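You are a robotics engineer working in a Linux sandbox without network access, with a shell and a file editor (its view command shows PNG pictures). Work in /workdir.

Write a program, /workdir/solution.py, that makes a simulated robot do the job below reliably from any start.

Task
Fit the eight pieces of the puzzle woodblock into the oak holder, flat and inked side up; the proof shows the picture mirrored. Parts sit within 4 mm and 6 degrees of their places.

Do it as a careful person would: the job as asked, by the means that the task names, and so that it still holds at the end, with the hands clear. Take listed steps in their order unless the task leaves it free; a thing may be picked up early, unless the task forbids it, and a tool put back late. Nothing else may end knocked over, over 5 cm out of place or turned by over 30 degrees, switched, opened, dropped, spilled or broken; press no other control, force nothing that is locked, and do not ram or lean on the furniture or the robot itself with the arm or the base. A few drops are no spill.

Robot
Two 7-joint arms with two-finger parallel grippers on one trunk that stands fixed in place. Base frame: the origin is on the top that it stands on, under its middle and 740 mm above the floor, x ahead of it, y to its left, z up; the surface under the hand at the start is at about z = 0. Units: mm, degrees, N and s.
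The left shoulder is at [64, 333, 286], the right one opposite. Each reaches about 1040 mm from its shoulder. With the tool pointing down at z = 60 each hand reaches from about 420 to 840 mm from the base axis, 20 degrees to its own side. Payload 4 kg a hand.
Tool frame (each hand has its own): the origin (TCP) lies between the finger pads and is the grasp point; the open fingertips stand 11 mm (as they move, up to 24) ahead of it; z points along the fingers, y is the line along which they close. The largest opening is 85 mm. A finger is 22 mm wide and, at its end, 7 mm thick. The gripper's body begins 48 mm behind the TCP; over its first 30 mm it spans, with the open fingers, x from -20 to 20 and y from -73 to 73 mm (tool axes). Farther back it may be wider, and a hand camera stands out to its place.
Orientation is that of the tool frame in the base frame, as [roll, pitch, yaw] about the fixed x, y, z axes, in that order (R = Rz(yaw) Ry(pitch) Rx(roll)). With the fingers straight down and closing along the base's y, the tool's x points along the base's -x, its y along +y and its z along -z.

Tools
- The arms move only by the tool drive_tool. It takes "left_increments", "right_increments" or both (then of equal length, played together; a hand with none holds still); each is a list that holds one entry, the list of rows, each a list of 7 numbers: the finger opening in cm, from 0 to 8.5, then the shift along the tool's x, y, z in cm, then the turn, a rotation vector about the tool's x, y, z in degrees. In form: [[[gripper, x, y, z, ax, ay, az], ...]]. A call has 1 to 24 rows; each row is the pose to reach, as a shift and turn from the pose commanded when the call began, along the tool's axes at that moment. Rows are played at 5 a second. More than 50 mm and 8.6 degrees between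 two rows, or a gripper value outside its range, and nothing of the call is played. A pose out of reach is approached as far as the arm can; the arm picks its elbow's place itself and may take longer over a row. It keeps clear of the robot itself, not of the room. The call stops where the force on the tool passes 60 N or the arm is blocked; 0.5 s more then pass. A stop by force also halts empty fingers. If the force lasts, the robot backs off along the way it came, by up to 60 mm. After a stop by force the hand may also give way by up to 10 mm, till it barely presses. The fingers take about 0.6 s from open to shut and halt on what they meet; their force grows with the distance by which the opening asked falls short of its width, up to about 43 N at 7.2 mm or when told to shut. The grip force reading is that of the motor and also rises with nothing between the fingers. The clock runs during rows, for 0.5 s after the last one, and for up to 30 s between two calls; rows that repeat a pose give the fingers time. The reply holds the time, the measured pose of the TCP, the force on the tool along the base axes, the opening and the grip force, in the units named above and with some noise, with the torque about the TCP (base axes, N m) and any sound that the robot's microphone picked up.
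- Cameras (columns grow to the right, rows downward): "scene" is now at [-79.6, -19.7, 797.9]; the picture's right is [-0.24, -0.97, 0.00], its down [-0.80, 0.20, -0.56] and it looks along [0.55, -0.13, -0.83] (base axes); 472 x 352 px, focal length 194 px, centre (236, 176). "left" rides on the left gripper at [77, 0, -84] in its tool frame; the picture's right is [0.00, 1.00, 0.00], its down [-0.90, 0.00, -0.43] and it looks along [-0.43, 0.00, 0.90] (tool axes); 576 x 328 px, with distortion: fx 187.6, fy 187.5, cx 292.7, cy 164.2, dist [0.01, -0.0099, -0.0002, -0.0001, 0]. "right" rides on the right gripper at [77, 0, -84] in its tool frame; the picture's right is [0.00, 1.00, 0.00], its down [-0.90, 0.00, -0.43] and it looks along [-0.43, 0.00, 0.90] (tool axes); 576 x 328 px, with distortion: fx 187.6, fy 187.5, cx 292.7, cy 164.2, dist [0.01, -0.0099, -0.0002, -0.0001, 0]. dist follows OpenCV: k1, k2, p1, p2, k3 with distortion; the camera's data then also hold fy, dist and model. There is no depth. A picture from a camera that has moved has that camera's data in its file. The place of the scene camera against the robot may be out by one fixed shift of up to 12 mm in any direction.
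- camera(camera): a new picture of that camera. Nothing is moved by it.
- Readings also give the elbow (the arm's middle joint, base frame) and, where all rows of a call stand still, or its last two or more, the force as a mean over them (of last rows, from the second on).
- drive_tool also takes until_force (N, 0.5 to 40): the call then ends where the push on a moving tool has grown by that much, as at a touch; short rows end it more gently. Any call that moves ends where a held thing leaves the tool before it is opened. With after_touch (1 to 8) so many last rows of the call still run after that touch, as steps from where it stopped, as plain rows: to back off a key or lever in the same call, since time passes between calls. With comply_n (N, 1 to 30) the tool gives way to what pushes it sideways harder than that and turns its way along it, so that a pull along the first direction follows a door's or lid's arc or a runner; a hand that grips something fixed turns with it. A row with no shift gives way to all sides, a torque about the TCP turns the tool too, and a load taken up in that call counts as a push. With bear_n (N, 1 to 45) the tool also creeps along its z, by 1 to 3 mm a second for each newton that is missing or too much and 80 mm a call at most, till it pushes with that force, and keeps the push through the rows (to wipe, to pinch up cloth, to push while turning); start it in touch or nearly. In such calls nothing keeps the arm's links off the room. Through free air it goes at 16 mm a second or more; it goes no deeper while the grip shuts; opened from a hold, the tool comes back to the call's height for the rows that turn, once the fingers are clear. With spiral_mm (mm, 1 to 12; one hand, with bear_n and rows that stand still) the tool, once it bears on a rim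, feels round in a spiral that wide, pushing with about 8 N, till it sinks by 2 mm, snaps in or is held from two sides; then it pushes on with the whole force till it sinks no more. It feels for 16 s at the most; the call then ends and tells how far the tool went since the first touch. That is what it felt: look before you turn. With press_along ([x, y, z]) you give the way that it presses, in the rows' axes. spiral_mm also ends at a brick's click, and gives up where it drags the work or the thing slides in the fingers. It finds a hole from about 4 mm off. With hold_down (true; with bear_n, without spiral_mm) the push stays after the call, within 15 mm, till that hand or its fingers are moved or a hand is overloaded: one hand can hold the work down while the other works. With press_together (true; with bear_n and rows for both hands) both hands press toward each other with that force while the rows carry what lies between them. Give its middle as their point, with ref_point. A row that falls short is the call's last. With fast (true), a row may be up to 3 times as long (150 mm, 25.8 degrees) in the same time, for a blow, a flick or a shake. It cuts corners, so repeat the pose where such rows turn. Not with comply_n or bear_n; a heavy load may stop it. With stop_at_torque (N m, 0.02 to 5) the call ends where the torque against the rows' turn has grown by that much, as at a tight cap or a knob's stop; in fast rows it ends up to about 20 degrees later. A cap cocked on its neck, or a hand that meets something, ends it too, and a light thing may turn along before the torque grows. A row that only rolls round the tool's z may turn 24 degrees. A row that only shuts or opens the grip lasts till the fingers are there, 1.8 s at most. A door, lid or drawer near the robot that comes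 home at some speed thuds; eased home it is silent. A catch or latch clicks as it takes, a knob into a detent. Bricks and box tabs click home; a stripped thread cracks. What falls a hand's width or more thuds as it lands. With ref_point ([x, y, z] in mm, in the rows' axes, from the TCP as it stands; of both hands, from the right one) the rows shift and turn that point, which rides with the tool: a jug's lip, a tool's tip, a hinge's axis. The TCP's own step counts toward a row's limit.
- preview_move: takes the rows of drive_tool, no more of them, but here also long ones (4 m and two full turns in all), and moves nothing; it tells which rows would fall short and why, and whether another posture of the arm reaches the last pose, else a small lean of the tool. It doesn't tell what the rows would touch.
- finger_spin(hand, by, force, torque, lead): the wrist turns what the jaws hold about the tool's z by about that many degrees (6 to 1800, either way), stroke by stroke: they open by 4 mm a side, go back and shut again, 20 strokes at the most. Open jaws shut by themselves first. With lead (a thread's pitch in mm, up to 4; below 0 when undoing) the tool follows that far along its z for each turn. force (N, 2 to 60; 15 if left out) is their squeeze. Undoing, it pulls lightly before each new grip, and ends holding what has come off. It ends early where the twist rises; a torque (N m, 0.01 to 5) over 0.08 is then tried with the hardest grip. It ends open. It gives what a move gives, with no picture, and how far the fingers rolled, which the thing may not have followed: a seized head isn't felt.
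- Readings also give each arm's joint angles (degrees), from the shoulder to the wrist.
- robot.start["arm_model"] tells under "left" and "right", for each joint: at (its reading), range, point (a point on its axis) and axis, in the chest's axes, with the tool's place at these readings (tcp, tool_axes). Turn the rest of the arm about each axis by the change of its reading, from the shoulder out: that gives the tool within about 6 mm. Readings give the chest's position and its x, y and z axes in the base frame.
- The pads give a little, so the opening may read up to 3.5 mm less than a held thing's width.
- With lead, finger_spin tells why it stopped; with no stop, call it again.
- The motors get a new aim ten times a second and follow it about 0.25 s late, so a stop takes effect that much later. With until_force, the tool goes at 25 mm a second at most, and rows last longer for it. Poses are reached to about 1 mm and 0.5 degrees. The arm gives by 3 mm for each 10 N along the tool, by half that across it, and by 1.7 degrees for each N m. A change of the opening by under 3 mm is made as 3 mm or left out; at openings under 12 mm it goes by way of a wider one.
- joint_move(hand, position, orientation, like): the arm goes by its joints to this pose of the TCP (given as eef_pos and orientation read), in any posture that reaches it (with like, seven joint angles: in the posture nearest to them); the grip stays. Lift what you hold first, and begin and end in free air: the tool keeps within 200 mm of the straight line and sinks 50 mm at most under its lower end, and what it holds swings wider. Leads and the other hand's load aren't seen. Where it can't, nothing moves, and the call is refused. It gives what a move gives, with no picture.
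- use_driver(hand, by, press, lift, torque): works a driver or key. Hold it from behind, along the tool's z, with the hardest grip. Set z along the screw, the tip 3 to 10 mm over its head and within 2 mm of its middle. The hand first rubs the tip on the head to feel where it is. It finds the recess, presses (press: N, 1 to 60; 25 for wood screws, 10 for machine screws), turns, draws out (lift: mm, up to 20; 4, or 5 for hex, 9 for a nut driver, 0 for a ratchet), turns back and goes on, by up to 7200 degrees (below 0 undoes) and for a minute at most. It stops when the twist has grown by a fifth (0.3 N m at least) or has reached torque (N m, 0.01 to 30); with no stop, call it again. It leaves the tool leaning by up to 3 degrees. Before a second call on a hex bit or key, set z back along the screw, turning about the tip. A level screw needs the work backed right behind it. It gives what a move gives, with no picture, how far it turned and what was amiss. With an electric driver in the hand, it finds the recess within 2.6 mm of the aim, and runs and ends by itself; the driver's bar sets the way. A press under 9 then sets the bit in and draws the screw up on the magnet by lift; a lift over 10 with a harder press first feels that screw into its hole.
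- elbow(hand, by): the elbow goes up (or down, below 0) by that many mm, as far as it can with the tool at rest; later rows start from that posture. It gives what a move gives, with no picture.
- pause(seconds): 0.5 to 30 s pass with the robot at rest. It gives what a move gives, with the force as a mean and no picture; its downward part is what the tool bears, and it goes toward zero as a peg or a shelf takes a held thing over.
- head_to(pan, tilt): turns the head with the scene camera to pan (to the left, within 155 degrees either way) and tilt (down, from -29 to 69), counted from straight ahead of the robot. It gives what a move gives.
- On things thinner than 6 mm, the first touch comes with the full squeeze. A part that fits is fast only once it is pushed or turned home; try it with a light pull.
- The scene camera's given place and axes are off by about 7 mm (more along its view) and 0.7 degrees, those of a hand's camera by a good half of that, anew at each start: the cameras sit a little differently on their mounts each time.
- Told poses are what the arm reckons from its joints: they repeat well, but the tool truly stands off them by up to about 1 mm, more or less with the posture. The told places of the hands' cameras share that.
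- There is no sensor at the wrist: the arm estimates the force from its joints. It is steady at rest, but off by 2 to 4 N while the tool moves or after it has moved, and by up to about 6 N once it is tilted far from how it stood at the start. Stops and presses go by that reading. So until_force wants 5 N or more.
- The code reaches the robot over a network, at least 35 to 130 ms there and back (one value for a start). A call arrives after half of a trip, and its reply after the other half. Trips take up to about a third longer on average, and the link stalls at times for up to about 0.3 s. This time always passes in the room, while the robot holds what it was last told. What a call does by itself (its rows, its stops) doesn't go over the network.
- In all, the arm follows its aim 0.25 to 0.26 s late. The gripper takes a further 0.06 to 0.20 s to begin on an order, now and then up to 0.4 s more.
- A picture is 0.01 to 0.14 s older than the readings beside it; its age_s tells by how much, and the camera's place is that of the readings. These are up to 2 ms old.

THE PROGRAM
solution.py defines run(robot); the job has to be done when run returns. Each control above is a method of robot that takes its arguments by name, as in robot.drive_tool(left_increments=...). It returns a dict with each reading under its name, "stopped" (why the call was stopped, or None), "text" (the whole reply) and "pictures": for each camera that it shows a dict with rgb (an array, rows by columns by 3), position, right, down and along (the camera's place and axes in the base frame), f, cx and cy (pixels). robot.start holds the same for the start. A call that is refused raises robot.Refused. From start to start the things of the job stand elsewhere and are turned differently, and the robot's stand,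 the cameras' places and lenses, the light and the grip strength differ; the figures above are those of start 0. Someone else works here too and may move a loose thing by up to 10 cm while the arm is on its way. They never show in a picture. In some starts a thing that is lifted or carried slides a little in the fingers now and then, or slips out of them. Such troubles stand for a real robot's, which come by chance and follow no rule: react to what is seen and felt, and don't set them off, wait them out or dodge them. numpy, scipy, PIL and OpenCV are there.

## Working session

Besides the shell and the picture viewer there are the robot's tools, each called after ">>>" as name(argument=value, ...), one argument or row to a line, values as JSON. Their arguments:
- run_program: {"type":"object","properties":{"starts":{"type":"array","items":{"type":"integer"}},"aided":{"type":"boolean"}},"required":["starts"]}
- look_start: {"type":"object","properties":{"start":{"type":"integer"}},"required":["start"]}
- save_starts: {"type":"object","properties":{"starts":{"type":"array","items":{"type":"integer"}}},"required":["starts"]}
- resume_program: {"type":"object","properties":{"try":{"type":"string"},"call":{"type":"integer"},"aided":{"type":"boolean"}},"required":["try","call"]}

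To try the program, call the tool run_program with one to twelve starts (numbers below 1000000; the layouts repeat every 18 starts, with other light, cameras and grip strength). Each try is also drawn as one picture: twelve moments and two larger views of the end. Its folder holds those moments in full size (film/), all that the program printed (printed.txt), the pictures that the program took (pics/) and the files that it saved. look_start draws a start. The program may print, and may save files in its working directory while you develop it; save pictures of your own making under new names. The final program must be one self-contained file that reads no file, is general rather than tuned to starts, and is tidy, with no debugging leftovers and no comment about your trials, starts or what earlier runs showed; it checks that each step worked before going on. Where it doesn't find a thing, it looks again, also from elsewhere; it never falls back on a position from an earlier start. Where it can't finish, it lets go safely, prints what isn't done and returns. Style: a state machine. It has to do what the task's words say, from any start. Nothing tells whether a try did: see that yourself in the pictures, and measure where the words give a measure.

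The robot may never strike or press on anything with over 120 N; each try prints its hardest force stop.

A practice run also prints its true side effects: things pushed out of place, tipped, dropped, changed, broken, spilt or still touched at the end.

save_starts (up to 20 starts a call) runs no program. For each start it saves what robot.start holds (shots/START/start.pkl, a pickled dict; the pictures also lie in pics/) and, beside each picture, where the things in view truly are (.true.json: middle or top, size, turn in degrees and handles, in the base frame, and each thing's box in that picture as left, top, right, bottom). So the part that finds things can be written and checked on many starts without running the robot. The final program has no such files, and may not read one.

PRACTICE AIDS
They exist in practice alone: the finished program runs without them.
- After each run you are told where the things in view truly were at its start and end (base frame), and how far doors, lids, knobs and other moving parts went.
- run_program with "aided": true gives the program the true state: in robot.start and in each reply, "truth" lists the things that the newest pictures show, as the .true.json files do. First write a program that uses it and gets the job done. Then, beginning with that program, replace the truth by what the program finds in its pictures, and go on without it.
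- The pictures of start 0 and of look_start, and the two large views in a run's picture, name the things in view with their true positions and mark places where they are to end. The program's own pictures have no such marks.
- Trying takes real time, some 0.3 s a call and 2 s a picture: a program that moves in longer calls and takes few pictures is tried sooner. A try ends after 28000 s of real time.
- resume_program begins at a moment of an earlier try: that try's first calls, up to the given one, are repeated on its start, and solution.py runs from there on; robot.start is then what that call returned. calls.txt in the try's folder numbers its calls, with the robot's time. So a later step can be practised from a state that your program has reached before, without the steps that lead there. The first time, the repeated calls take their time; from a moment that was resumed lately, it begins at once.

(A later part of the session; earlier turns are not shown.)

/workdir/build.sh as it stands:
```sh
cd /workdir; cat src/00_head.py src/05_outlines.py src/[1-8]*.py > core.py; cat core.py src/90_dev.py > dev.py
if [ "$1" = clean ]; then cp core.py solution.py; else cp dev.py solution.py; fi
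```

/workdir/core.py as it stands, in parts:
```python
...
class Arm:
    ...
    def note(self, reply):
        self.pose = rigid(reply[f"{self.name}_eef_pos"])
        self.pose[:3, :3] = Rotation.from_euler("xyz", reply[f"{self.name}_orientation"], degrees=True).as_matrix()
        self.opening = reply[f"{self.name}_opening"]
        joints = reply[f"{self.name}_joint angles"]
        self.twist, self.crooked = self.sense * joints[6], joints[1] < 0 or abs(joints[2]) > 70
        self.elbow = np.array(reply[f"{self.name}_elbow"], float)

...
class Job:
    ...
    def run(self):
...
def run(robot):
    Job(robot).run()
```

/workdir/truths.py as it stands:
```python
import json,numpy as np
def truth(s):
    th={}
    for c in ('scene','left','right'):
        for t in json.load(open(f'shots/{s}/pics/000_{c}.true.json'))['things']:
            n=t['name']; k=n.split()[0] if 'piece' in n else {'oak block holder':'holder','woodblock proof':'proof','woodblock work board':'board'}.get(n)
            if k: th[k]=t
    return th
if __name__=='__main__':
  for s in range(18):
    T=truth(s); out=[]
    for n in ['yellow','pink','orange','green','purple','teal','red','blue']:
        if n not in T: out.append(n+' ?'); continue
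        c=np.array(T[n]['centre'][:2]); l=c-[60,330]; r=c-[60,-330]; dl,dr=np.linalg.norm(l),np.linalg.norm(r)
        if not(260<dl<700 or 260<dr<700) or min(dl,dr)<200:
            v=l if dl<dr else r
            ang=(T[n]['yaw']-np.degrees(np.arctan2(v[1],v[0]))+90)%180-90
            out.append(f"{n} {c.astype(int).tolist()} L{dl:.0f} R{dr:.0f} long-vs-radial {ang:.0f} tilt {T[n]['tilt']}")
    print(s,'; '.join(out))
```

```bash
cd /workdir && cat src/60_track.py src/65_tumbled.py
```

```text
# ---------------------------------------------------------------- tracking

FLAT, SNUG, FREE = (10, 10, 0.01, 0.01, 0.01, 10), (0.5, 0.5, 0.01, 0.01, 0.01, 0.5), (10, 10, 6, 12, 12, 10)
VIEW_DOUBT = (1, 1, 1, 0.25, 0.25, 0.25)
NEAR_REACHES, WIDE_REACHES = (5, 2.5, 0, 0), (12, 8, 5, 3, 1.5, 0, 0)
GOOD_FIT, FAIR_FIT = 0.87, 0.62
HOME, NEAR_HOME = (3.3, 4.5), (25, 20)


def tilted_ways(pose, by=14):
    return [pose @ rigid(turn=turn) for turn in ((by, 0, 0), (-by, 0, 0), (0, by, 0), (0, -by, 0))]


def better(*fits):
    return max(fits, key=lambda fit: fit[0])


def find_piece(view, shape, place):
    """Searches round a place for the piece, lying level or tilted; returns (merit, body)."""
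    guesses = [pose for _, pose in matches(view, shape, place, 45, BOARD_Z + THICKNESS, 3)]
    if guesses and shape.radius < 30:
        guesses = [guesses[0] @ level(0, 0, 0, turn) for turn in range(0, 360, 30)]
    best = best_fit(view, shape, guesses, FREE, WIDE_REACHES)
    if guesses and best[0] < GOOD_FIT:
        start = guesses[0] if best[1] is None else levelled(best[1].pose)
        best = better(best, best_fit(view, shape, tilted_ways(start), FREE, WIDE_REACHES))
    return best


def settled(view, work, merit, body):
    """A piece that may well lie level on the board, the table or the holder's floor is taken to lie just so."""
    for height in (SEATED_Z,) if work.on_holder(body) else (BOARD_Z + THICKNESS, THICKNESS):
        above = body.rim()[:, 2] - height
        if above.min() > -3 and above.max() < (8 if height > THICKNESS else 3):
            flat = best_fit(view, body.shape, [levelled(body.pose, height)], FLAT, (2, 0, 0))
            if flat[0] > (merit - 0.03 if above.max() > 3 else 0):
                return flat[1]
    return body


def sightings(view, shape, work):
    """Places on or near the board that show a piece's colour; the proof's patches are left out."""
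    card = np.float32(view.project(work.proof.corners()))
    return [place for place in blobs(view, view.mask(shape.colour, sheen=False), shape)
            if work.board.distance(place) < 140 and cv2.pointPolygonTest(card, view.project(place).tolist(), False) < 0]


def observe(view, work):
    """Brings the loose pieces near the hand up to date, and notes where the others may be."""
    def near(place):
        return np.linalg.norm(place[:2] - view.tool[:2, 3]) < 120 + view.tool[2, 3]

    seen = set()
    for colour, shape in PIECES.items():
        if colour in work.fitted:
            continue
        old, places, best = work.loose.get(colour), sightings(view, shape, work), (0, None)
        if old is not None and near(old.place):
            best = best_fit(view, shape, [old.pose], FREE, NEAR_REACHES)
        for place in filter(near, places):
            if best[0] < GOOD_FIT:
                best = better(best, find_piece(view, shape, place))
        if best[0] > FAIR_FIT:
            work.loose[colour], work.hints[colour] = settled(view, work, *best), []
            seen.add(colour)
            continue
        if old is not None:
            pixels = view.project(carry_points(old.pose, shape.interior))[None]
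            shown = sample(view.clear(), pixels)
            if near(old.place) and shown.mean() > 0.4 and (sample(view.mask(colour), pixels) * shown).mean() < 0.2:
                del work.loose[colour]
        if colour not in work.loose:
            work.hints[colour] = places + work.hints[colour]
    return seen


def turned_like(pose, other):
    """Of the holder's two ways round, the one nearer to the other pose."""
    return pose @ level(0, 0, 0, 180 * (abs(wrap(yaw_of(pose) - yaw_of(other))) > 90))


def find_holder(view, work, covers=()):
    """The holder's pose in a hand's picture, fitted as one block with the pieces in it; None if it doesn't show."""
    last = work.holder.pose
    doubt = (6, 6, 0.7, 0.3, 0.3, 4) if view.lens.calibrated else (10, 10, 6, 0.3, 0.3, 10)

    def fit(guess, reaches):
        block = [Body(body.shape, guess @ inverse(last) @ body.pose) for body in (work.holder, *work.fitted.values())]
        hiding = [*block[1:], *covers]
        edges = adjust([(view, body) for body in block], {block[0]: doubt}, reaches, hiding, block[1:])
        merit = np.average([merit_of(measured, hiding) for measured in edges],
                           weights=[measured.usable.mean() ** 2 + 1e-6 for measured in edges])
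        return merit + 0.15 * (apart(block[0], last) < 4), block[0]

    best = fit(last, (6, 3, 1.5, 0))
    if best[0] < 0.8:
        best = better(best, *(fit(turned_like(pose, last), WIDE_REACHES)
                              for _, pose in matches(view, HOLDER, last[:3, 3], 150, RIM_Z, 2)))
    return levelled(best[1].pose, RIM_Z) if best[0] > FAIR_FIT else None


def shift_holder(work, pose):
    motion = pose @ inverse(work.holder.pose)
    for body in (work.holder, *work.fitted.values()):
        body.pose = motion @ body.pose


def track_holder(view, work, covers=()):
    """Fits the holder and the pieces in it to a hand's picture; False if the holder doesn't show."""
    fitted = list(work.fitted.values())
    pose = find_holder(view, work, covers)
    if pose is None:
        return False
    shift_holder(work, pose)
    doubts = {view: VIEW_DOUBT, **dict.fromkeys(fitted, SNUG)}
    adjust([(view, body) for body in (work.holder, *fitted)], doubts, (3, 0, 0), [*fitted, *covers])
    return True


def true_tool(view):
    """The tool's pose as the picture's own deviation has it."""
    return view.camera() @ inverse(view.told @ view.lens.pose) @ view.tool


def apart(body, pose):
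    """The farthest that a point of a body's outline lies from where it would at this pose."""
    return float(np.linalg.norm(body.rim() - carry_points(pose, body.shape.points), axis=1).max())


def track_held(view, shape, in_hand):
    """The piece in the fingers, or None. Its height and tilt are taken as known unless it has plainly slid."""
    guess = true_tool(view) @ in_hand
    steady = (3, 3, 0.2, 0.3, 0.3, 3)
    merit, body = better(best_fit(view, shape, [guess], steady, (0, 0, 0)), best_fit(view, shape, [guess], steady, (6, 3, 0, 0)))
    if merit < 0.95:
        slid = best_fit(view, shape, [guess], (3, 3, 3, 3, 3, 3), (6, 3, 0, 0))
        if max(merit, slid[0]) < GOOD_FIT:
            slid = better(slid, best_fit(view, shape, [guess, *tilted_ways(guess)], FREE, (20, *WIDE_REACHES)))
        if slid[0] > merit + 0.08:
            merit, body = slid
    return body if merit > FAIR_FIT else None


def examine(views, work):
    """Fits the pieces in the holder, lying flat, to pictures from several sides; returns each one's least support."""
    bodies = list(work.fitted.values())
    doubts = {**dict.fromkeys(views, VIEW_DOUBT), **dict.fromkeys(bodies, FLAT)}
    edges = adjust(list(itertools.product(views, [work.holder, *bodies])), doubts, NEAR_REACHES, bodies)
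    return {body.shape.colour: min(measured.support() for measured in edges if measured.body is body)
            for body in bodies}


def lies_flat(body):
    return np.abs(body.rim()[:, 2] - SEATED_Z).max() < 3.2


def in_place(body, holder, within):
    """Whether a piece lies at its place, seen from above, within so many mm and degrees."""
    offset = inverse(holder.pose @ home_of(body.shape)) @ body.pose
    return np.linalg.norm(offset[:2, 3]) < within[0] and abs(yaw_of(offset)) < within[1]


# ---------------------------------------------------------- tumbled pieces

def stray_wood(view, work):
    """+1 where bare wood shows that no known thing accounts for, -1 where none shows, 0 where that can't be told."""
    holder, pieces = work.holder, [*work.fitted.values(), *work.loose.values()]
    known, opening = np.zeros(view.rgb.shape[:2], np.uint8), np.zeros((2, *view.rgb.shape[:2]), np.uint8)
    for image, depth in zip(opening, (0, RIM_Z - FLOOR_Z)):
        view.paint(image, [carry_points(holder.pose, solid(rectangle(*OPENING_SIZE), -depth))], 1)
    view.paint(known, holder.slices(), 1)
    known[opening.all(0)] = 0
    view.paint(known, [polygon for body in pieces for polygon in body.slices()], 1)
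    view.paint(known, [body.slices()[0] for body in pieces], 0)
    return view.evidence("bare") * (1 - cv2.dilate(known, np.ones((7, 7), np.uint8)))


def bare_patches(view, work, shape):
    """Places near the hand where a piece may lie on its side or its face."""
    mask = cv2.morphologyEx(np.uint8(stray_wood(view, work) > 0), cv2.MORPH_OPEN, np.ones((5, 5), np.uint8))
    return [place for place in blobs(view, mask, shape)
            if work.board.distance(place) < 80 and np.linalg.norm(place[:2] - view.tool[:2, 3]) < 170]


def on_edge(bearing):
    """The turn that stands a piece on its edge toward this bearing."""
    return rigid(turn=(90, 0, 0)) @ level(0, 0, 0, -90 - bearing)


def rests(shape):
    """The ways in which a piece may come to rest, as poses of its middle over the ground."""
    extents = np.array([shape.extent(bearing) for bearing in range(360)])
    steady = (extents == ndimage.minimum_filter1d(extents, 31, mode="wrap")) & (extents < 33)
    return ([rigid((0, 0, THICKNESS / 2), (turn, 0, 0)) for turn in (180, 40, -40)]
            + [raised(on_edge(bearing), extents[bearing]) for bearing in np.flatnonzero(steady)])


def fit_tumbled(views, work, shape, place):
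    """The piece near a place, posed so that its bare and inked faces cover what the pictures show; or None."""
    grid = np.mgrid[-99:100:3, -99:100:3].reshape(2, -1).T
    face, centred = solid(grid[shape.distance(grid) < 0]), rigid((0, 0, THICKNESS / 2))
    up = np.tile((0.0, 0.0, 1.0), (len(face), 1))
    depths = np.arange(1.5, THICKNESS, 3)
    spots = np.vstack([face, face - (0, 0, THICKNESS), *(shape.points[::2] - (0, 0, depth) for depth in depths)])
    normals = np.vstack([up, -up, *[shape.normals[::2]] * len(depths)])
    inked = np.arange(len(spots)) < len(face)
    evidence = [(view, cv2.GaussianBlur(view.evidence(shape.colour), (0, 0), 1),
                 cv2.GaussianBlur(stray_wood(view, work), (0, 0), 1.5)) for view in views]

    def votes(middle):
        pose, cast = middle @ centred, []
        points, facing = carry_points(pose, spots), normals @ pose[:3, :3].T
        for view, ink, wood in evidence:
            rays, pixels = view.camera()[:3, 3] - points, view.project(points)[None]
            size = np.maximum((rays * facing).sum(1), 0) / np.linalg.norm(rays, axis=1) ** 3
            cast.append(size * np.where(inked, sample(ink, pixels), sample(wood, pixels))[0])
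        return np.concatenate(cast)

    def refined(guess):
        def moved(x):
            return rigid(guess[:3, 3] + x[:3], x[3:]) @ rigid(-guess[:3, 3]) @ guess

        def loss(x):
            return -100 * votes(moved(x)).sum() + 2e-4 * x[2:5] @ x[2:5]

        return moved(optimize.minimize(loss, np.zeros(6), method="BFGS", options={"eps": 0.3, "maxiter": 30}).x)

    ground = SEATED_Z - 9 if work.beyond_holder(place) < 0 else BOARD_Z
    guesses = [max((level(*place[:2], ground, side + yaw) @ rest for yaw in range(0, 180, 10)),
                   key=lambda guess: votes(guess).sum()) for rest in rests(shape) for side in (0, 180)]
    best = max(map(refined, guesses), key=lambda middle: votes(middle).sum())
    return Body(shape, best @ centred) if votes(best).sum() > 0.7 * np.abs(votes(best)).sum() else None


def tipped(shape, bearing, angle=None):
    """Tips a flat piece up about its foot toward this bearing; by default so little that it falls back."""
    extent = shape.extent(bearing)
    edge = level(0, 0, -THICKNESS, bearing) @ rigid((extent, 0, 0))
    angle = angle or math.degrees(math.atan2(extent, THICKNESS / 2)) - 9
    return edge @ rigid(turn=(0, angle, 0)) @ inverse(edge)


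def turning_grasps(body):
    """Grasps with which a piece that stands on its edge or lies on its face can be turned inked side up."""
    shape, grasps = body.shape, []
    if body.pose[2, 2] < -0.7:
        for rank, (offset, turn) in enumerate(FITTING[shape.colour][2]):
            tips, width = pinch(shape, offset, turn, THICKNESS - 5)
            for end, (flip, lean) in itertools.product((0, 180), ((0, 38), (180, -50))):
                hinge = tipped(shape, turn + end, 90 if shape.extent(turn + end) < 30 else None)
                grasps.append(Grasp(tips @ level(0, 0, 0, end + flip) @ DOWN, width, lean, 0, rank, hinge))
        return grasps
    bearing = math.degrees(math.atan2(-body.pose[2, 1], -body.pose[2, 0]))
    x, _, z = carry_points(on_edge(bearing), shape.points).T
    for offset in range(-45, 46, 15):
        height = z[np.abs(x - offset) < 4].max(initial=-99) + shape.extent(bearing)
        if height > 21:
            tips = inverse(on_edge(bearing)) @ rigid((offset, THICKNESS / 2, max(15, height - 13) - shape.extent(bearing)))
            grasps += [Grasp(tips @ level(0, 0, 0, flip), THICKNESS, lean, 0, abs(offset) / 15, tipped(shape, bearing))
                       for flip in (0, 180) for lean in (0, -15, 15, -30, 30)]
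    return grasps
```

```bash
cd /workdir && sed -n 1,300p src/70_job.py
```

```text
# ----------------------------------------------------------------- the job

class State(Enum):
    SURVEY = auto()
    CHOOSE = auto()
    FIND = auto()
    PICK = auto()
    TURN_UP = auto()
    CARRY = auto()
    INSERT = auto()
    VERIFY = auto()
    PRESS = auto()
    SET_ASIDE = auto()
    RECOVER = auto()
    INSPECT = auto()
    FINISH = auto()
    DONE = auto()


class Job:
    """The state machine: each state is the method of its name and returns the next state."""

    MOST_SETBACKS, MOST_PRESSES, MOST_STEPS = 12, 6, 800

    def __init__(self, robot):
        self.robot = robot
        self.arms = [Arm(robot, "left"), Arm(robot, "right")]
        self.head_lens = Lens(robot.start["pictures"]["scene"]["rgb"])
        self.work = self.arm = self.colour = self.grasp = self.in_hand = self.patch = None
        self.setbacks = dict.fromkeys([None, *FITTING], 0)
        self.tried, self.stations, self.visited = [], [], []
        self.presses = dict.fromkeys(FITTING, 0)
        self.asides = 0
        self.its_turn = self.felt_flat = self.inspected = False

    def run(self):
        state = State.SURVEY
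        for step in itertools.count():
            if state is State.DONE:
                return
            if step == self.MOST_STEPS:
                state = State.FINISH
            try:
                state = getattr(self, state.name.lower())()
            except (Setback, self.robot.Refused) as trouble:
                print(f"{state.name} {self.colour or ''}: {trouble}")
                self.setbacks[self.colour] += 1
                hopeless = self.work is None or self.setbacks[self.colour] > self.MOST_SETBACKS + 2
                state = State.FINISH if hopeless else State.RECOVER

    # Shared steps.

    @property
    def shape(self):
        return PIECES[self.colour]

    def held(self):
        return Body(self.shape, self.arm.pose @ self.in_hand)

    def travel(self, goal):
        load = None
        if self.in_hand is not None:
            piece = Body(self.shape, self.in_hand)
            load = np.vstack([piece.rim(), piece.foot()])[::5]
        self.arm.follow(self.work.route(self.arm, goal, load))
        self.arm.raise_elbow()

    def park(self):
        if self.arm is not None:
            self.arm.follow(self.work.route(self.arm, self.arm.park_pose()))
            self.arm.straighten()
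            self.arm = None

    def use(self, arm):
        """Hands the work over to this arm; the other waits out of its way."""
        if arm is not self.arm or arm.crooked:
            self.park()
            self.arm = arm
        if not arm.lens.calibrated:
            self.calibrate()

    def view_from_above(self, point, height, twist):
        vantage = self.work.vantage(self.arm, point, height, twist)
        if vantage is None:
            raise Setback(f"the {self.arm.name} camera can't be brought there")
        self.arm.grip = 85.0
        self.travel(vantage[1])
        return self.arm.look()

    def look_at(self, point, height):
        """A hand's picture of a point, by the arm that suits it best; None if neither gets there."""
        options = []
        for arm in self.arms:
            vantage = self.work.vantage(arm, point, height, arm.twist)
            if vantage is not None:
                awkward = max(0, abs(arm.polar(point)[0] - 470) - 200) / 10
                options.append((vantage[0] + awkward + 4 * (arm is not self.arm) + 4 * (not arm.lens.calibrated), arm))
        if not options:
            return None
        self.use(min(options, key=lambda option: option[0])[1])
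        return self.view_from_above(point, height, self.arm.twist)

    def head_view(self):
        return View(self.robot.camera(camera="scene")["pictures"]["scene"], self.head_lens)

    def calibrate(self):
        """Learns how the hand's camera sits on its mount, from pictures of the holder from several sides."""
        work, lens, views = self.work, self.arm.lens, []
        first = not any(arm.lens.calibrated for arm in self.arms)
        for height, twist in ((160, 0), (100, 90), (130, 0), (100, -90)):
            view = self.view_from_above(work.holder.place, height, twist)
            pose = find_holder(view, work)
            if pose is None:
                self.sight_holder()
                raise Setback("the holder is not where it was seen")
            bias = pose[:3, 3] - work.holder.place
            if first and not views and np.linalg.norm(bias) < 45:
                work.proof.pose, work.board.pose = rigid(bias) @ work.proof.pose, rigid(bias) @ work.board.pose
            shift_holder(work, pose)
            views.append(view)
        holder = Body(HOLDER, work.holder.pose)
        doubts = {lens: (5, 5, 5, 0.4, 0.4, 0.4), holder: FLAT, **{view: (0.3, 0.3, 0.3, 0.1, 0.1, 0.1) for view in views}}
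        edges = adjust([(view, holder) for view in views], doubts, WIDE_REACHES, list(work.fitted.values()))
        if min(measured.support() for measured in edges) < FAIR_FIT or max(
                np.linalg.norm(view.pose[:3, 3]) for view in views) > 2:
            lens.pose = np.eye(4)
            raise Setback("the pictures of the holder don't agree")
        lens.calibrated = True
        shift_holder(work, holder.pose)
        for view in views[::2]:
            observe(view, work)

    def sight_holder(self):
        """Looks for a holder that has gone astray with the head camera."""
        self.park()
        last = self.work.holder.pose
        for _, pose in matches(self.head_view(), HOLDER, last[:3, 3], 300, RIM_Z, 1):
            shift_holder(self.work, turned_like(pose, last))

    def best_grasp(self, body, may_set_aside=True, may_fit=True):
        """(cost, arm, grasp, whether it also serves to fit the piece) of the best way to take it, or None."""
        def strain(ease):
            return 0.15 * max(0.0, 25 - ease)

        best, colour = None, body.shape.colour
        for grasp, arm in sorted(itertools.product(GRASPS[colour], self.arms), key=lambda pair: pair[0].cost):
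            if best is not None and grasp.cost > best[0]:
                break
            ease = self.work.picking_ease(arm, body, grasp)
            if ease < 0:
                continue
            cost = grasp.cost + strain(ease) + 2 * (arm is not self.arm) + 3 * (not arm.lens.calibrated)
            cost += abs(arm.posture(body.pose @ grasp.tool).twist - arm.twist) / 120
            cost += sum(3 * (other is grasp) + 3 * (other.lean == grasp.lean) for by, other in self.tried if by is arm)
            ways = [(cost + 10 + 4 * self.asides, False)] if may_set_aside else []
            ease = self.work.fitting_ease(arm, body.shape, grasp)
            if may_fit and ease >= 0:
                ways.append((cost + strain(ease) + 0.9 * abs(grasp.lean) + 4 * bool(grasp.lean), True))
            for total, fits in ways:
                if best is None or total < best[0]:
                    best = (total, arm, grasp, fits)
        return best

    def see_held(self, view):
        body = track_held(view, self.shape, self.in_hand) if self.arm.opening > 12 else None
        if body is None:
            raise Setback("the piece is not seen in the fingers")
        self.in_hand = inverse(true_tool(view)) @ body.pose
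        return body

    def see_over_holder(self):
        """Measures the held piece against the holder."""
        view = self.arm.look()
        if not track_holder(view, self.work, [self.see_held(view)]):
            raise Setback("the holder is not seen under the piece")
        return self.see_held(view)

    def aim_for(self, body, pose, bottom):
        """The aim that brings the held piece, level, to this pose in the holder, with its bottom so high."""
        goal = self.work.holder.pose @ level(pose[0], pose[1], bottom + THICKNESS - RIM_Z, pose[2])
        return goal @ inverse(body.pose) @ self.arm.aim

    def may_press(self):
        return (self.presses[self.colour] < self.MOST_PRESSES
                and in_place(self.work.loose[self.colour], self.work.holder, NEAR_HOME))

    def crowder(self, room):
        """If the pocket leaves less room than this: a neighbour that is worth sliding home once more, or None."""
        pocket = self.work.pocket(self.shape)
        crowding = pocket.crowding() if pocket.clearance(pocket.entry()) < room else []
        return next((other for other in crowding
                     if other in self.work.fitted and self.presses[other] < 3 + self.setbacks[self.colour] // 2), None)

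    def go_round(self, goal):
        """Lowers the open fingers round a piece, feeling their way."""
        self.arm.move(backed(goal, 22))
        if self.arm.feel(goal, 8) > 1.5 and self.arm.feel(goal, 8) > 1.5:
            raise Setback("the fingers met something on their way down")

    def take(self, body, grasp):
        """Grips the piece between the fingers and lifts it."""
        arm = self.arm
        arm.set_grip(0)
        self.grasp, self.in_hand = grasp, inverse(arm.pose) @ body.pose
        if abs(arm.opening + 1.5 - grasp.width) > 5:
            raise Setback("the grip is not as wide as the piece")
        arm.move(raised(arm.aim, max(8, CARRY_Z - body.lowest())), step=8)

    def let_go(self, pose):
        """Opens the fingers a little and draws them back; notes where the piece was left."""
        self.work.hints[self.colour] = [np.array([*pose[:2, 3], BOARD_Z + THICKNESS])]
        if tilt_of(pose) < 25:
            self.work.loose[self.colour] = Body(self.shape, pose)
        self.arm.set_grip(self.arm.opening + 9)
        self.in_hand = None
        self.arm.move(backed(self.arm.aim, self.grasp.exit), step=6)
        self.arm.grip = 85.0 if self.arm.aim[2, 2] < -0.99 else self.arm.grip
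        self.arm.move(self.arm.within_reach(raised(self.arm.aim, 50)))

    def put_down(self):
        """Lowers the held piece till it rests on what lies below, and lets go of it."""
        for _ in range(3):
            bottom = self.held().lowest()
            if bottom < 1 or (self.arm.feel(raised(self.arm.aim, -bottom - 2), 7) < BOARD_Z + 4):
                break
        self.let_go(self.held().pose)

    # States.

    def survey(self):
        """Clears the head camera's view and finds the holder, the proof and the board."""
        for arm in self.arms:
            lifted = raised(arm.aim, max(0, PARK_Z - arm.aim[2, 3]))
            arm.follow(arm.path([lifted, arm.park_pose()], 40))
            arm.straighten()
        for gaze in (None, (0, 60), (35, 58), (-35, 58), (0, 40)):
            if gaze:
                self.robot.head_to(pan=gaze[0], tilt=gaze[1])
            view = self.head_view()
            for score, pose in matches(view, HOLDER, np.array([420.0, 0.0]), 480, RIM_Z, 1):
                proof = Proof.find(view, pose[:3, 3]) if score > 0.5 else None
                if proof is not None:
                    holder = Body(HOLDER, turned_like(pose, proof.pose))
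                    self.work = Workplace(self.arms, holder, proof, Board(view, holder))
                    self.work.hints = {colour: sightings(view, shape, self.work) for colour, shape in PIECES.items()}
                    return State.CHOOSE
        raise Setback("the holder and the proof were not found")

    def choose(self):
        """Takes up the next piece. One that lies on the holder comes first, then one that crowds the pocket."""
        work = self.work
        waiting = [colour for colour in FITTING
                   if colour not in work.fitted and self.setbacks[colour] < self.MOST_SETBACKS]
        if not waiting:
            self.colour = None
            return State.FINISH if self.inspected or self.setbacks[None] > 3 else State.INSPECT
        in_the_way = [colour for colour in waiting if colour in work.loose and work.on_holder(work.loose[colour])]
        colour = (in_the_way + waiting)[0]
        if colour != self.colour:
            self.tried, self.asides = [], 0
        self.colour, self.its_turn, self.inspected = colour, colour == waiting[0], False
        if colour not in work.loose:
            self.stations, self.visited = None, []
            return State.FIND
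        if self.its_turn and self.may_press():
            return State.PRESS
        other = self.its_turn and self.crowder(0.6)
        if other:
            self.colour, work.loose[other] = other, work.fitted.pop(other)
            return State.PRESS
        return State.PICK

    def find(self):
        """Looks where the piece was sighted, then with the head camera, then all over the board."""
        work, hints = self.work, self.work.hints[self.colour]
        if self.colour in work.loose:
            return State.CHOOSE
        while hints and any(np.linalg.norm(hints[0] - place) < 30 for place in self.visited):
            hints.pop(0)
        if hints:
            place, height = hints.pop(0), 120
        elif self.stations is None:
            self.park()
            view = self.head_view()
            hints += sightings(view, self.shape, work)
            self.stations = sorted(work.board.grid(170, 45), key=lambda place: min(
                arm.polar(place)[0] for arm in self.arms))
            return State.FIND
        elif self.stations:
            place, height = self.stations.pop(0) + (0, 0, THICKNESS), 170
        else:
            self.setbacks[self.colour] += 3
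            raise Setback("the piece was not found")
        if height < 170:
            self.visited.append(place)
        view = self.look_at(place, height)
        if view is not None and self.colour not in observe(view, work):
            for self.patch in bare_patches(view, work, self.shape):
```

```bash
cd /workdir && sed -n 300,560p src/70_job.py; cat src/90_dev.py resume.py
```

```text
            for self.patch in bare_patches(view, work, self.shape):
                return State.TURN_UP
        return State.FIND

    def pick(self):
        """Looks from just above the grasp, goes down round the piece, looks again, grips and lifts."""
        work = self.work
        choice = self.best_grasp(work.loose[self.colour], may_fit=self.its_turn)
        if choice is None:
            del work.loose[self.colour]
            raise Setback("there is no way to grasp the piece")
        _, arm, grasp, fits = choice
        self.use(arm)
        if self.colour not in work.loose:
            return State.CHOOSE
        self.tried.append((arm, grasp))
        arm.grip = grasp.opening
        self.travel(backed(work.loose[self.colour].pose @ grasp.tool, STANDOFF))

        if self.colour not in observe(arm.look(), work):
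            work.loose.pop(self.colour, None)
            self.tried.pop()
            raise Setback("the piece is not where it was")
        body = work.loose[self.colour]
        goal = body.pose @ grasp.tool
        off = inverse(arm.aim) @ backed(goal, STANDOFF)
        if (np.linalg.norm(off[:3, 3]) > 15 or np.linalg.norm(turn_of(off)) > 10
                or work.picking_ease(arm, body, grasp) < 0):
            self.tried.pop()
            return State.PICK
        work.hints[self.colour] = [work.loose.pop(self.colour).place]
        self.go_round(goal)
        there = track_held(arm.look(), self.shape, inverse(arm.pose) @ body.pose)
        if there is None or apart(there, body.pose) > 6:
            self.tried.pop()
            raise Setback("the piece has moved")
        self.take(body, grasp)
        self.see_held(arm.look())
        self.tried.pop()
        return State.CARRY if fits else State.SET_ASIDE

    def turn_up(self):
        """Takes a piece that has tumbled onto its edge or its face so that it can be laid down inked side up."""
        work = self.work
        self.setbacks[self.colour] += 1
        views = [self.view_from_above(self.patch, 110, twist) for twist in (-100, 0, 100)]
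        body = fit_tumbled(views, work, self.shape, self.patch)
        if body is None:
            return State.FIND if self.setbacks[self.colour] < self.MOST_SETBACKS else State.CHOOSE
        if body.pose[2, 2] > 0.7:
            work.loose[self.colour] = body
            return State.CHOOSE
        work.hints[self.colour] = [self.patch]
        ways = sorted(itertools.product(turning_grasps(body), self.arms), key=lambda way: way[0].cost + 3 * (
            way[1] is not self.arm) - 0.15 * min(25, work.picking_ease(way[1], body, way[0])))
        for grasp, arm in ways:
            if work.picking_ease(arm, body, grasp) > 0 and any(work.free_spots(arm, body, grasp, inverse(grasp.tool))):
                self.use(arm)
                arm.grip = grasp.opening
                self.travel(backed(body.pose @ grasp.tool, STANDOFF))
                self.go_round(body.pose @ grasp.tool)
                self.take(body, grasp)
                return State.SET_ASIDE
        raise Setback("there is no way to turn the piece over")

    def carry(self):
        """Takes the piece, low over the board, to above its place."""
        goal = raised(self.work.holder.pose @ home_of(self.shape), CARRY_Z - FLOOR_Z) @ inverse(self.in_hand)
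        if self.work.ease(self.arm, [goal], self.grasp.width) < 0:
            raise Setback("the piece can't be brought to its place as it is held")
        self.travel(goal)
        return State.INSERT

    def line_up(self):
        """Brings the held piece just over its pocket, by eye, till it has room to go down."""
        arm, work = self.arm, self.work
        for attempt in range(7):
            body, pocket = self.see_over_holder(), work.pocket(self.shape)
            entry, heights = pocket.entry(), body.rim()[:, 2] - THICKNESS
            room, goal = pocket.clearance(entry), self.aim_for(body, entry, HOVER_Z)
            if room < -0.5 or self.crowder(0.1):
                raise Setback("the pocket is too tight")
            if (np.ptp(heights) < 3 and heights.min() < HOVER_Z + 2
                    and pocket.clearance(work.in_holder(body)) > min(room - 0.25 - 0.08 * attempt, 1.6)):
                return body
            if work.ease(arm, [goal], self.grasp.width) < -4:
                raise Setback("the piece can't be brought to its place as it is held")
            arm.follow(arm.line(raised(goal, 4 + np.ptp(heights)), 10) + [raised(goal, 2), goal])
        raise Setback("the piece could not be lined up")

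    def insert(self):
        """Lowers the piece into its pocket till it or the fingers touch, and lets go."""
        arm = self.arm
        for tries_left in (2, 1, 0):
            body = self.line_up()
            arm.feel(raised(arm.aim, FLOOR_Z - 2.5 - (body.place[2] - THICKNESS)), 6, step=2)
            body = self.see_over_holder()
            bottom = body.rim()[:, 2] - THICKNESS
            if bottom.max() < SEATED_Z - 4 or not tries_left:
                break
            arm.move(raised(arm.aim, HOVER_Z + 4 - bottom.min()), step=4)
        self.let_go(levelled(body.pose, SEATED_Z))
        self.presses[self.colour], self.felt_flat = 0, False
        return State.VERIFY

    def other_side(self, place):
        """A second picture of a place, from another side."""
        return self.view_from_above(place, 90, self.arm.twist - math.copysign(80, self.arm.twist))

    def see_in_holder(self, view):
        """The piece that was left in the holder, as the picture shows it, or None."""
        work, last = self.work, self.work.loose[self.colour]
        offset = inverse(work.holder.pose) @ levelled(last.pose, SEATED_Z)
        if not track_holder(view, work, [last]):
            return None
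        seated = work.holder.pose @ offset
        best = best_fit(view, self.shape, [seated], FLAT, (8, *NEAR_REACHES))
        if best[0] < GOOD_FIT or not self.felt_flat:
            free = best_fit(view, self.shape, [seated], FREE, (8, *NEAR_REACHES))
            if max(best[0], free[0]) < GOOD_FIT:
                free = better(free, best_fit(view, self.shape, [seated, raised(seated, 9)], FREE, WIDE_REACHES))
            if free[0] > best[0] + 0.05 and not lies_flat(free[1]):
                best = free
        return best[1] if best[0] > FAIR_FIT else None

    def verify(self):
        """A piece counts as fitted once it was felt to lie flat and is seen snug at its place."""
        work, way = self.work, FITTING[self.colour][0]
        body = self.see_in_holder(self.arm.look()) or self.see_in_holder(self.other_side(work.loose[self.colour].place))
        if body is None:
            work.hints[self.colour] = [work.loose.pop(self.colour).place]
            raise Setback("the piece is not seen in the holder")
        work.loose[self.colour] = body
        _, y, yaw = work.in_holder(body) - (*self.shape.home, 0)
        snug = (y * way[1] > -0.4 and abs(yaw) < 2.5) or self.presses[self.colour] > 2
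        if self.felt_flat and lies_flat(body) and snug and in_place(body, work.holder, HOME):
            work.fitted[self.colour] = work.loose.pop(self.colour)
            print(f"{self.colour} is fitted")
            return State.CHOOSE
        if self.may_press():
            return State.PRESS
        raise Setback("the piece is not seated")

    def strokes(self, body):
        """The motions (x, y, yaw) of the pressing fingertips, along the holder's axes."""
        work, (way_x, way_y) = self.work, FITTING[self.colour][0]
        if not self.felt_flat:
            entry = work.pocket(self.shape).entry() - work.in_holder(body)
            downhill = np.array([*(inverse(work.holder.pose) @ body.pose)[:2, 2], 0])
            return [entry + 3 * downhill / (np.linalg.norm(downhill) + 1e-6),
                    *(entry + leg for leg in ((0, 3, 0), (0, -3, 0), (3, 0, 0), (-3, 0, 0)))]
        home = (*self.shape.home, 0) - work.in_holder(body)
        legs = [(0, -5 * np.sign(way_y), 0)] if abs(home[2]) > 2 and np.linalg.norm(home[:2]) < 4 else []
        legs += [(0, 0, 0)] + [(2 * way_x, 0, 0)] * (way_x != 0) + [(2 * way_x, 3.5 * way_y, 0)] * (way_y != 0)
        return [home + leg for leg in legs]

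    def press(self):
        """Feels the piece's top with the shut fingertips and drags it home, or off what it rests on."""
        work, body = self.work, self.work.loose[self.colour]
        spots = carry_points(body.pose, self.shape.interior[self.shape.distance(self.shape.interior) < -9])
        spot = body.place if lies_flat(body) else spots[np.argsort(spots[:, 2])[3 * len(spots) // 4]]
        options = [(option[0] + 6 * (arm is not self.arm), arm, option[1]) for arm in self.arms
                   for option in [work.pressing_pose(arm, spot)] if option]
        if not options:
            raise Setback("the piece can't be reached")
        _, arm, tool = min(options, key=lambda option: option[0])
        self.use(arm)
        self.presses[self.colour] += 1
        arm.grip = 0.0
        self.travel(raised(tool, 30))
        arm.move(raised(tool, 9))
        seated = raised(tool, SEATED_Z - spot[2])
        arm.feel(raised(seated, -5), 6, step=2)
        proud = arm.pose[2, 3] - seated[2, 3]
        self.felt_flat = abs(proud) < 1.7

        pressed, start = raised(seated, proud - 2.7), work.holder.pose @ level(*work.in_holder(body)[:2], 0, 0)
        arm.drive(arm.line(pressed, 2) + [pressed])
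        for x, y, yaw in self.strokes(body):
            goal = start @ level(x, y, 0, yaw) @ inverse(start) @ pressed
            if arm.drive(arm.line(goal, 2) + [goal]):
                break
        if self.felt_flat:
            body.pose = work.holder.pose @ home_of(self.shape)
        arm.move(raised(arm.aim, 12), step=6)
        arm.grip = 85.0
        arm.move(raised(tool, LOOK_RISE))
        return State.VERIFY

    def set_aside(self):
        """Lays the piece on a free part of the board, where it can best be taken anew."""
        self.asides += 1
        options = []
        for body, tool in self.work.free_spots(self.arm, self.held(), self.grasp, self.in_hand):
            choice = self.best_grasp(body, may_set_aside=False)
            options.append(((choice[0] if choice else 100) + 0.05 * len(options), tool))
            if options[-1][0] < 5 or len(options) > 80:
                break
        if options:
            self.travel(raised(min(options, key=lambda option: option[0])[1], CARRY_Z - BOARD_Z))
            if self.arm.opening < 12:
                raise Setback("the piece has slipped out")
        self.put_down()
        return State.CHOOSE

    def recover(self):
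        """Gets the hand empty and clear after a setback."""
        arm = self.arm
        if arm is None:
            return State.CHOOSE
        if self.in_hand is not None:
            body = self.held()
            arm.set_grip(0)
            if arm.opening > 12 and self.setbacks[self.colour] <= self.MOST_SETBACKS:
                arm.move(raised(arm.aim, max(0, CARRY_Z - body.lowest())), step=8)
                return State.SET_ASIDE
            if arm.opening > 12:
                self.put_down()
            self.in_hand = None
            self.work.loose.pop(self.colour, None)
            self.work.hints[self.colour] = [np.array([*body.place[:2], BOARD_Z + THICKNESS])]
        if arm.aim[2, 3] < 90:
            arm.move(backed(arm.aim, 30))
        return State.CHOOSE

    def inspect(self):
        """Looks at the whole block; a piece that is out of place is taken up again."""
        work = self.work
        view = self.look_at(work.holder.place, 110)
        if view is None or not track_holder(view, work):
            self.sight_holder()
            raise Setback("the holder is not seen")
        for colour, support in examine([view, self.other_side(work.holder.place)], work).items():
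            if support < FAIR_FIT or not in_place(work.fitted[colour], work.holder, HOME):
                print(f"{colour} is out of place")
                work.hints[colour] = [work.fitted.pop(colour).place]
                self.setbacks[colour] += 2
        self.inspected = True
        return State.CHOOSE

    def finish(self):
        """Lets go of what is held, takes the hand away and tells what isn't done."""
        for step in (self.put_down, self.park)[self.in_hand is None:]:
            try:
                step()
            except (Setback, self.robot.Refused) as trouble:
                print(f"FINISH: {trouble}")
        missing = [colour for colour in FITTING if self.work is None or colour not in self.work.fitted]
        print("Not fitted: " + ", ".join(missing) if missing else "All eight pieces lie in the holder.")
        return State.DONE


def run(robot):
    Job(robot).run()


# ---- development tail
import pickle, sys, traceback, io, base64
np.set_printoptions(precision=2, suppress=True, linewidth=200)
import builtins
TRACE = []
def note(*a):
    TRACE.append(' '.join(map(str, a)))
    if LOUD: builtins.print(*a)
def print(*a):
    note(*a)
    if not LOUD and not a[0].endswith('is fitted'): builtins.print(*a)
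LOUD = __name__ == 'dev'
def slim(r):
    r = dict(r)
    r['pictures'] = {c: {k: v for k, v in p.items() if k != 'rgb'} for c, p in (r.get('pictures') or {}).items()}
    return r
class Recorder:
    def __init__(s, robot):
        s.r, s.start, s.Refused, s.log, s.t, s.snaps = robot, robot.start, robot.Refused, [], 0, []
    def __getattr__(s, name):
        def call(**kw):
            try: r = getattr(s.r, name)(**kw)
            except s.Refused as e:
                s.log.append((name, kw, str(e))); raise
            s.log.append((name, kw, slim(r))); s.t = r.get('t', s.t)
            if r.get('stopped'): note('      #%d stop: %s' % (len(s.log), r['stopped'][:90]))
            return r
        return call
def trace(robot):
    g = globals()
    def spy(owner, name, show):
        f = owner[name] if isinstance(owner, dict) else getattr(owner, name)
        def w(*a, **k):
            r = f(*a, **k); m = show(r, *a, **k)
            if m: note('      #%d' % len(robot.log), name, m)
            return r
        if isinstance(owner, dict): owner[name] = w
        else: setattr(owner, name, w)
    def P(p): return '(%.1f %.1f %.1f yaw %.1f tilt %.1f)' % (*p[:3, 3], yaw_of(p), tilt_of(p))
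    g['P'] = P
    def state(name):
        f = getattr(Job, name)
        def w(self):
            note('#%d t=%.0f %s %s %s' % (len(robot.log), robot.t, name.upper(), self.colour, self.arm.name if self.arm else '')); robot.snaps.append((len(robot.log), name, freeze(self))); return f(self)
        setattr(Job, name, w)
    for st in State:
        if st is not State.DONE: state(st.name.lower())
    spy(g, 'best_fit', lambda r, v, sh, gs, d, re, *a: '%s n%d r%d merit %.2f %s' % (sh.colour, len(gs), re[0], r[0], P(r[1].pose) if r[1] else '') if r[0] < .8 and len(gs) and re[0] else None)
    spy(g, 'observe', lambda r, v, w: ' '.join(c + P(w.loose[c].pose) for c in r) or '-')
    spy(Job, 'calibrate', lambda r, j: '%s %s %s holder %s' % (j.arm.name, j.arm.lens.pose[:3, 3], turn_of(j.arm.lens.pose), P(j.work.holder.pose)))
    spy(Job, 'best_grasp', lambda r, j, b, may_set_aside=True, **k: may_set_aside and (r and 'cost %.1f %s lean %d roll %d w %.1f at %s fits %s twist %.0f' % (r[0], r[1].name, r[2].lean, r[2].roll, r[2].width, r[2].tool[:2, 3], r[3], r[1].posture(b.pose @ r[2].tool).twist) or 'none'))
    def over(b, j):
        p = j.work.pocket(j.shape); e = p.entry(); z = b.rim()[:, 2] - 18; at = j.work.in_holder(b)
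        d = j.grasp.tool @ j.in_hand
        return 'at %s entry %s clear %.2f of %.2f bottom %.1f..%.1f inhand %s %s' % (at - p.home, e - p.home, p.clearance(at), p.clearance(e), z.min(), z.max(), d[:3, 3].round(1), turn_of(d).round(1))
    spy(Job, 'see_over_holder', over)
    spy(Job, 'see_in_holder', lambda b, j, v: 'none' if b is None else '%s z %.1f..%.1f felt %s holder %s' % (j.work.in_holder(b) - (*b.shape.home, 0), b.rim()[:, 2].min(), b.rim()[:, 2].max(), j.felt_flat, P(j.work.holder.pose)))
    spy(g, 'examine', lambda r, v, w: ' '.join('%s %.2f %s' % (c[:3], s, (w.in_holder(w.fitted[c]) - (*PIECES[c].home, 0)).round(1)) for c, s in r.items()))
    spy(g, 'fit_tumbled', lambda b, *a: 'none' if b is None else '%s x %s z %s low %.1f' % (b.place, b.pose[:3, 0], b.pose[:3, 2], b.lowest()))
    spy(g, 'bare_patches', lambda r, *a: r and str(r))
    spy(Arm, 'feel', lambda r, a, *k, **kk: 'left %.1f z %.1f' % (r, a.pose[2, 3]))
KINDS = dict(Arm=Arm, Lens=Lens, Body=Body, Workplace=Workplace, Proof=Proof, Board=Board, Grasp=Grasp)
def freeze(job):
    class Pk(pickle.Pickler):
        def persistent_id(s, o):
            if isinstance(o, Recorder): return ('robot', 0)
            if isinstance(o, Shape): return ('shape', o.colour)
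            if isinstance(o, Grasp) and o.exit < 20: return ('grasp', next((c, i) for c, gs in GRASPS.items() for i, x in enumerate(gs) if x is o))
            if isinstance(o, type) and o in KINDS.values(): return ('kind', o.__name__)
        def reducer_override(s, o):
            return (type(o).__new__, (type(o),), o.__dict__) if type(o) in KINDS.values() else NotImplemented
    b = io.BytesIO(); Pk(b).dump(job.__dict__); return b.getvalue()
def thaw(data, robot):
    class Un(pickle.Unpickler):
        def persistent_load(s, p):
            k, v = p
            return robot if k == 'robot' else KINDS[v] if k == 'kind' else GRASPS[v[0]][v[1]] if k == 'grasp' else PIECES.get(v, HOLDER)
    job = Job.__new__(Job); job.__dict__.update(Un(io.BytesIO(data)).load()); return job
RESUME = None
def run(robot):
    rec = Recorder(robot); trace(rec)
    try:
        if RESUME:
            job = thaw(base64.b64decode(RESUME[1]), rec)
            for k, v in RESUME[2].items(): job.__dict__.setdefault(k, v)
            job.survey = lambda: State[RESUME[0].upper()]
            if 'experiment' in globals(): experiment(job)
            else: job.run()
        else: Job(rec).run()
    except Exception: traceback.print_exc(file=sys.stdout)
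    finally:
        if type(robot).__name__ != 'Fake': open('trace.txt', 'w').write('\n'.join(TRACE) + '\n'); pickle.dump((slim(robot.start), rec.log, rec.snaps), open('log.pkl', 'wb'))
# usage: resume.py RUN CALL [extra.py]  -> solution.py that goes on from the snapshot at that call
import sys,pickle,base64
_,log,snaps=pickle.load(open(f'runs/{sys.argv[1]}/log.pkl','rb'))
n,name,data=[s for s in snaps if s[0]<=int(sys.argv[2])][-1]
first=[s for s in snaps if s[0]==n][0]; n,name,data=first
t=open('dev.py').read()+'\nRESUME = (%r, %r, {})\n'%(name,base64.b64encode(data))
if len(sys.argv)>3: t+=open(sys.argv[3]).read()
open('solution.py','w').write(t); print('resume at call',n,name)
```

```bash
cd /workdir && export OMP_NUM_THREADS=1 && sh build.sh && cat t_plan.py && cat t6.py && cat snap.py && ls runs && cat lg.sh && sh lg.sh 014_start32 395 430 200
```

```text
from core import *
import pickle,time
from truths import truth
class R: 
    class Refused(Exception): pass
for s in range(18):
    st=pickle.load(open(f'shots/{s}/start.pkl','rb')); T=truth(s); r=R(); r.start=st; j=Job(r)
    p=st['pictures']['scene']; v=View(p,Lens(p['rgb']))
    H=level(*T['holder']['centre'][:2],23,T['holder']['yaw']) if 'holder' in T else level(340,10,23,-90)
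    h=Body(HOLDER,H); b=Board(v,h); b.pose=levelled(H@rigid((0,20,0)),9); b.half=np.array([390,135])
    w=j.work=Workplace(j.arms,h,Proof(levelled(H@rigid((100,247,0)),0)),b); j.asides=0
    for a in j.arms:
        if s<2: print(a.name,a.twist,np.round(a.posture(a.pose),1),a.elbow)
        a.lens.calibrated=True; a.twist=0; a.aim=a.park_pose(); a.parked_elbow=np.array([181,324*(1 if a.name=='left' else -1),689.])
    for n,sh in PIECES.items():
        if n in T: w.loose[n]=Body(sh,level(*T[n]['centre'][:2],27,T[n]['yaw'])@rigid((*-(sh.outline.max(0)+sh.outline.min(0))/2,0)))
    out=[]; t0=time.time()
    for n in FITTING:
        if n not in w.loose: out.append(n+'?'); continue
        c=j.best_grasp(w.loose[n])
        if c is None: out.append(n+':NONE')
        else:
            j.arm=c[1]; out.append(f"{n[:3]}:{c[1].name[0]}{c[0]:.0f}"+(f"/l{c[2].lean}" if c[2].lean else '')+(f"/r{c[2].roll}" if c[2].roll else '')+('' if c[3] else '/STAGE'))
            try: w.route(c[1],backed(w.loose[n].pose@c[2].tool,45))
            except Setback: out.append('NOROUTE')
        del w.loose[n]
    print(s,' '.join(out),round(time.time()-t0,1))
from snap import *
import time
run='014_start32'; j,_=job_at(run,419); w=j.work
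for a in j.arms: a.parked_elbow=np.array([130,385*(1 if a.name=='left' else -1),697.])
vs={c:view_at(run,c,j) for c in (421,426,434,436,438,440)}
for c,v in vs.items(): print(c,bare_patches(v,w,j.shape))
for c,s in PIECES.items(): print(c,[round(r[2,3],1) for r in rests(s)])
for use in ((421,426,438),(421,434,436),(421,),(426,436)):
    t=time.time(); b=fit_tumbled([vs[c] for c in use],w,j.shape,bare_patches(vs[421],w,j.shape)[0]); print(use,time.time()-t)
    if b: print(carry_points(b.pose,[(0,0,-9)]),b.pose[:3,0],b.pose[:3,2],b.lowest())
    if use[-1]==438: keep=b
b=keep; t=time.time()
for g in turning_grasps(b)[::3]:
    for arm in j.arms:
        e=w.picking_ease(arm,b,g)
        if e>0:
            s=next(w.free_spots(arm,b,g,inverse(g.tool)),None)
            print(arm.name,round(g.cost,1),g.lean,round(e,1),(b.pose@g.tool)[:3,3],s and (s[0].place,s[1][:3,3],s[1][:3,2],Body(b.shape,s[1]@inverse(g.tool)).lowest()),round(time.time()-t,1))
import dev,replay,pickle,numpy as np,cv2
from dev import *
def draw(v,edges,box=None,k=4):
    im=cv2.resize(np.uint8(np.clip(v.rgb*1.2,0,255)),None,fx=k,fy=k,interpolation=cv2.INTER_CUBIC)
    for e in edges:
        for q,f,w,u in zip(v.project(e.body.rim()),e.found,e.weight,e.usable):
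            if u: cv2.circle(im,tuple(np.int32((q+.5)*k*16-8)),16,(0,255,0),-1,cv2.LINE_AA,4)
            if w>.02: cv2.circle(im,tuple(np.int32((f+.5)*k*16-8)),int(12+w*16),(0,0,255) if w>.35 else (255,255,255),-1,cv2.LINE_AA,4)
    if box: im=im[box[1]*k:box[3]*k,box[0]*k:box[2]*k]
    return np.ascontiguousarray(im[...,::-1])
_F={}
def fake(run):
    if run not in _F: _F[run]=replay.Fake(replay.path(run))
    return _F[run]
def job_at(run,call):
    """the job as it was at the last state boundary at or before this call; the robot replays from there"""
    f=fake(run); n,name,data=[s for s in f.snaps if s[0]<=call][-1]; f.i=n
    rec=dev.Recorder(f); rec.log=[None]*n; j=dev.thaw(data,rec); return j,name
def view_at(run,call,job):
    f=fake(run); n,k,r=f.log[call-1]; assert n=='camera',n; cam=k['camera']
    if cam=='scene': return View(r['pictures'][cam],job.head_lens)
    arm=[a for a in job.arms if a.name==cam][0]
    last=[x[2] for x in f.log[:call] if x[0]!='camera' and not isinstance(x[2],str)][-1]; arm.note(last)
    return View(r['pictures'][cam],arm.lens,arm.pose,arm.opening)
002_start1
003_start3
004_start3
005_start0
006_start3
007_start3
008_start3
009_start0
009_start3
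010_start3
011_start3
012_start0
012_start3
013_start1
013_start2
013_start4
013_start5
013_start6
013_start7
014_start26
014_start27
014_start28
014_start29
014_start30
014_start31
014_start32
014_start33
014_start34
014_start35
015_start26
015_start30
# lg.sh RUN FROM TO : compact trace between calls
awk -v a=$2 -v b=$3 '{ if (match($0,/#[0-9]+/)) n=substr($0,RSTART+1,RLENGTH-1)+0; if (n>=a && n<=b) print }' runs/$1/trace.txt | grep -v "force on the tool changed\| CHOOSE\| FIND" | sed 's/^ *//; s/  */ /g' | cut -c1-${4:-170}
#396 t=539 SET_ASIDE teal left
#399 feel left 10.6 z 44.4
#402 t=550 PICK teal left
#402 best_grasp cost 1.4 left lean 0 roll 0 w 23.7 at [-2. 1.42] fits True twist 104
#405 observe teal(410.9 232.0 27.0 yaw -90.5 tilt 0.0)
#407 feel left 0.0 z 44.5
#411 t=558 CARRY teal left
CARRY teal: the left arm did not get there (it fell short)
#413 t=561 RECOVER teal left
#415 t=563 SET_ASIDE teal left
#416 stop: stopped in row 6 (left hand): the held thing left the tool; the commanded pose is now the 
SET_ASIDE teal: the left arm did not get there (stopped in row 6 (left hand): the held thing left the tool; the commanded pose is now the measured one)
#416 t=565 RECOVER teal left
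#421 observe -
#426 observe -
#430 observe -
```

```bash
cd /workdir && export OMP_NUM_THREADS=1 && python t_plan.py
```

```text
left -134.7 [ 569.2   75.5 -130.8  177.8  667.1] [165.  185.9 666.7]
right -141.0 [ 563.3   74.9 -155.2  171.8  669.8] [ 249.9 -342.   661. ]
0 red:r21/l-10/r6/STAGE blu:r1 pin:r3 yel:r1 ora:r0 gre:r2 pur:r2 tea:r1 0.1
left -140.8 [ 582.6   82.7 -147.7  151.3  678.3] [214.  285.8 675.1]
right 136.4 [507.7  73.7 176.1  90.2 696.7] [ 227.  -524.   619.9]
1 red:r4 blu:l5 pin:l5 yel:l1 ora:l1 gre:r2 pur:r15/l10/STAGE tea:l3 0.3
2 red:l5 blu:l3 pin:l1 yel:l3 ora:l2 gre:l3 pur:r6 tea:l3 0.2
3 red:r8 blu:l5 pin:l2 yel:l1 ora:l0 gre:l12/l-10/STAGE pur:l17/l-20/STAGE tea:l1 0.3
4 red:l5 blu:l3 pin:l1 yel:l5 ora:l3 gre:l0 pur:r6 tea:l3 0.2
5 red:l13/STAGE blu:l6 pin:l2 yel:r4 ora:r14/l-10/STAGE gre:l16/l-30/STAGE pur:r3 tea:l5 0.5
6 red:l8 blu:l3 pin:l4 yel:l3 ora:r4 gre:l3 pur:l15/l10/STAGE tea:l3 0.3
7 red:r5 blu:l4 pin:l0 yel:l3 ora:l1 gre:l3 pur:l0 tea:l2 0.2
8 red:r5 blu:r2 pin:r1 yel:r1 ora:r5 gre:r2 pur:r7 tea:r1 0.2
9 red:r5 blu:r1 pin:r1 yel:l3 ora:l0 gre:l2 pur:l1 tea:l2 0.2
10 red:r7 blu:l4 pin:l3 yel:r3 ora:r3 gre:l15/l-30/STAGE pur:l4 tea:l1 0.3
11 red:r3 blu:r1 pin:r1 yel:r4 ora:r2 gre:r3 pur:r16/l30/STAGE tea:r0 0.2
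12 red:l12/STAGE blu:l12/STAGE pin:r2 yel:l15/l-20/STAGE ora:l10/STAGE gre:l11/l-10/STAGE pur:l3 tea:l11/STAGE 0.6
13 red:r6 blu:r14/l-10/STAGE pin:r3 yel:r3 ora:l4 gre:l14/l-30/STAGE pur:l3 tea:l3 0.3
14 red:r4 blu:l5 pin:l3 yel:l4 ora:l5 gre:l13/l-20/STAGE pur:l3 tea:l2 0.3
15 red:r8 blu:l4 pin:l1 yel:l3 ora:l2 gre:l2 pur:l0 tea:l2 0.3
16 red:l3 blu:l4 pin:l2 yel:l14/l-30/STAGE ora:r2 gre:l14/l-20/STAGE pur:l2 tea:l2 0.2
17 red:r16/l-30/STAGE blu:r2 pin:r1 yel:r4 ora:r1 gre:r3 pur:r2 tea:r1 0.3
```

```bash
cd /workdir && export OMP_NUM_THREADS=1 && cat > x1.py <<'EOF'
def experiment(job):
    job.__dict__.setdefault('patch', None)
    for a in job.arms:
        a.note(job.robot.start)
        a.parked_elbow = np.array([130, 385 * (1 if a.name == 'left' else -1), 697.])
    job.setbacks = dict.fromkeys(job.setbacks, 0)
    job.run()
EOF
python resume.py 014_start32 419 x1.py; sed -n 414,424p runs/014_start32/calls.txt | cut -c1-200
```

```text
resume at call 418 choose
414 562.2 s drive_tool
415 563.2 s drive_tool
416 565.0 s drive_tool
417 565.7 s drive_tool
418 566.9 s drive_tool
419 568.5 s drive_tool
420 570.1 s elbow
421 570.2 s camera
422 573.4 s drive_tool
423 575.6 s elbow
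424 575.6 s camera
```

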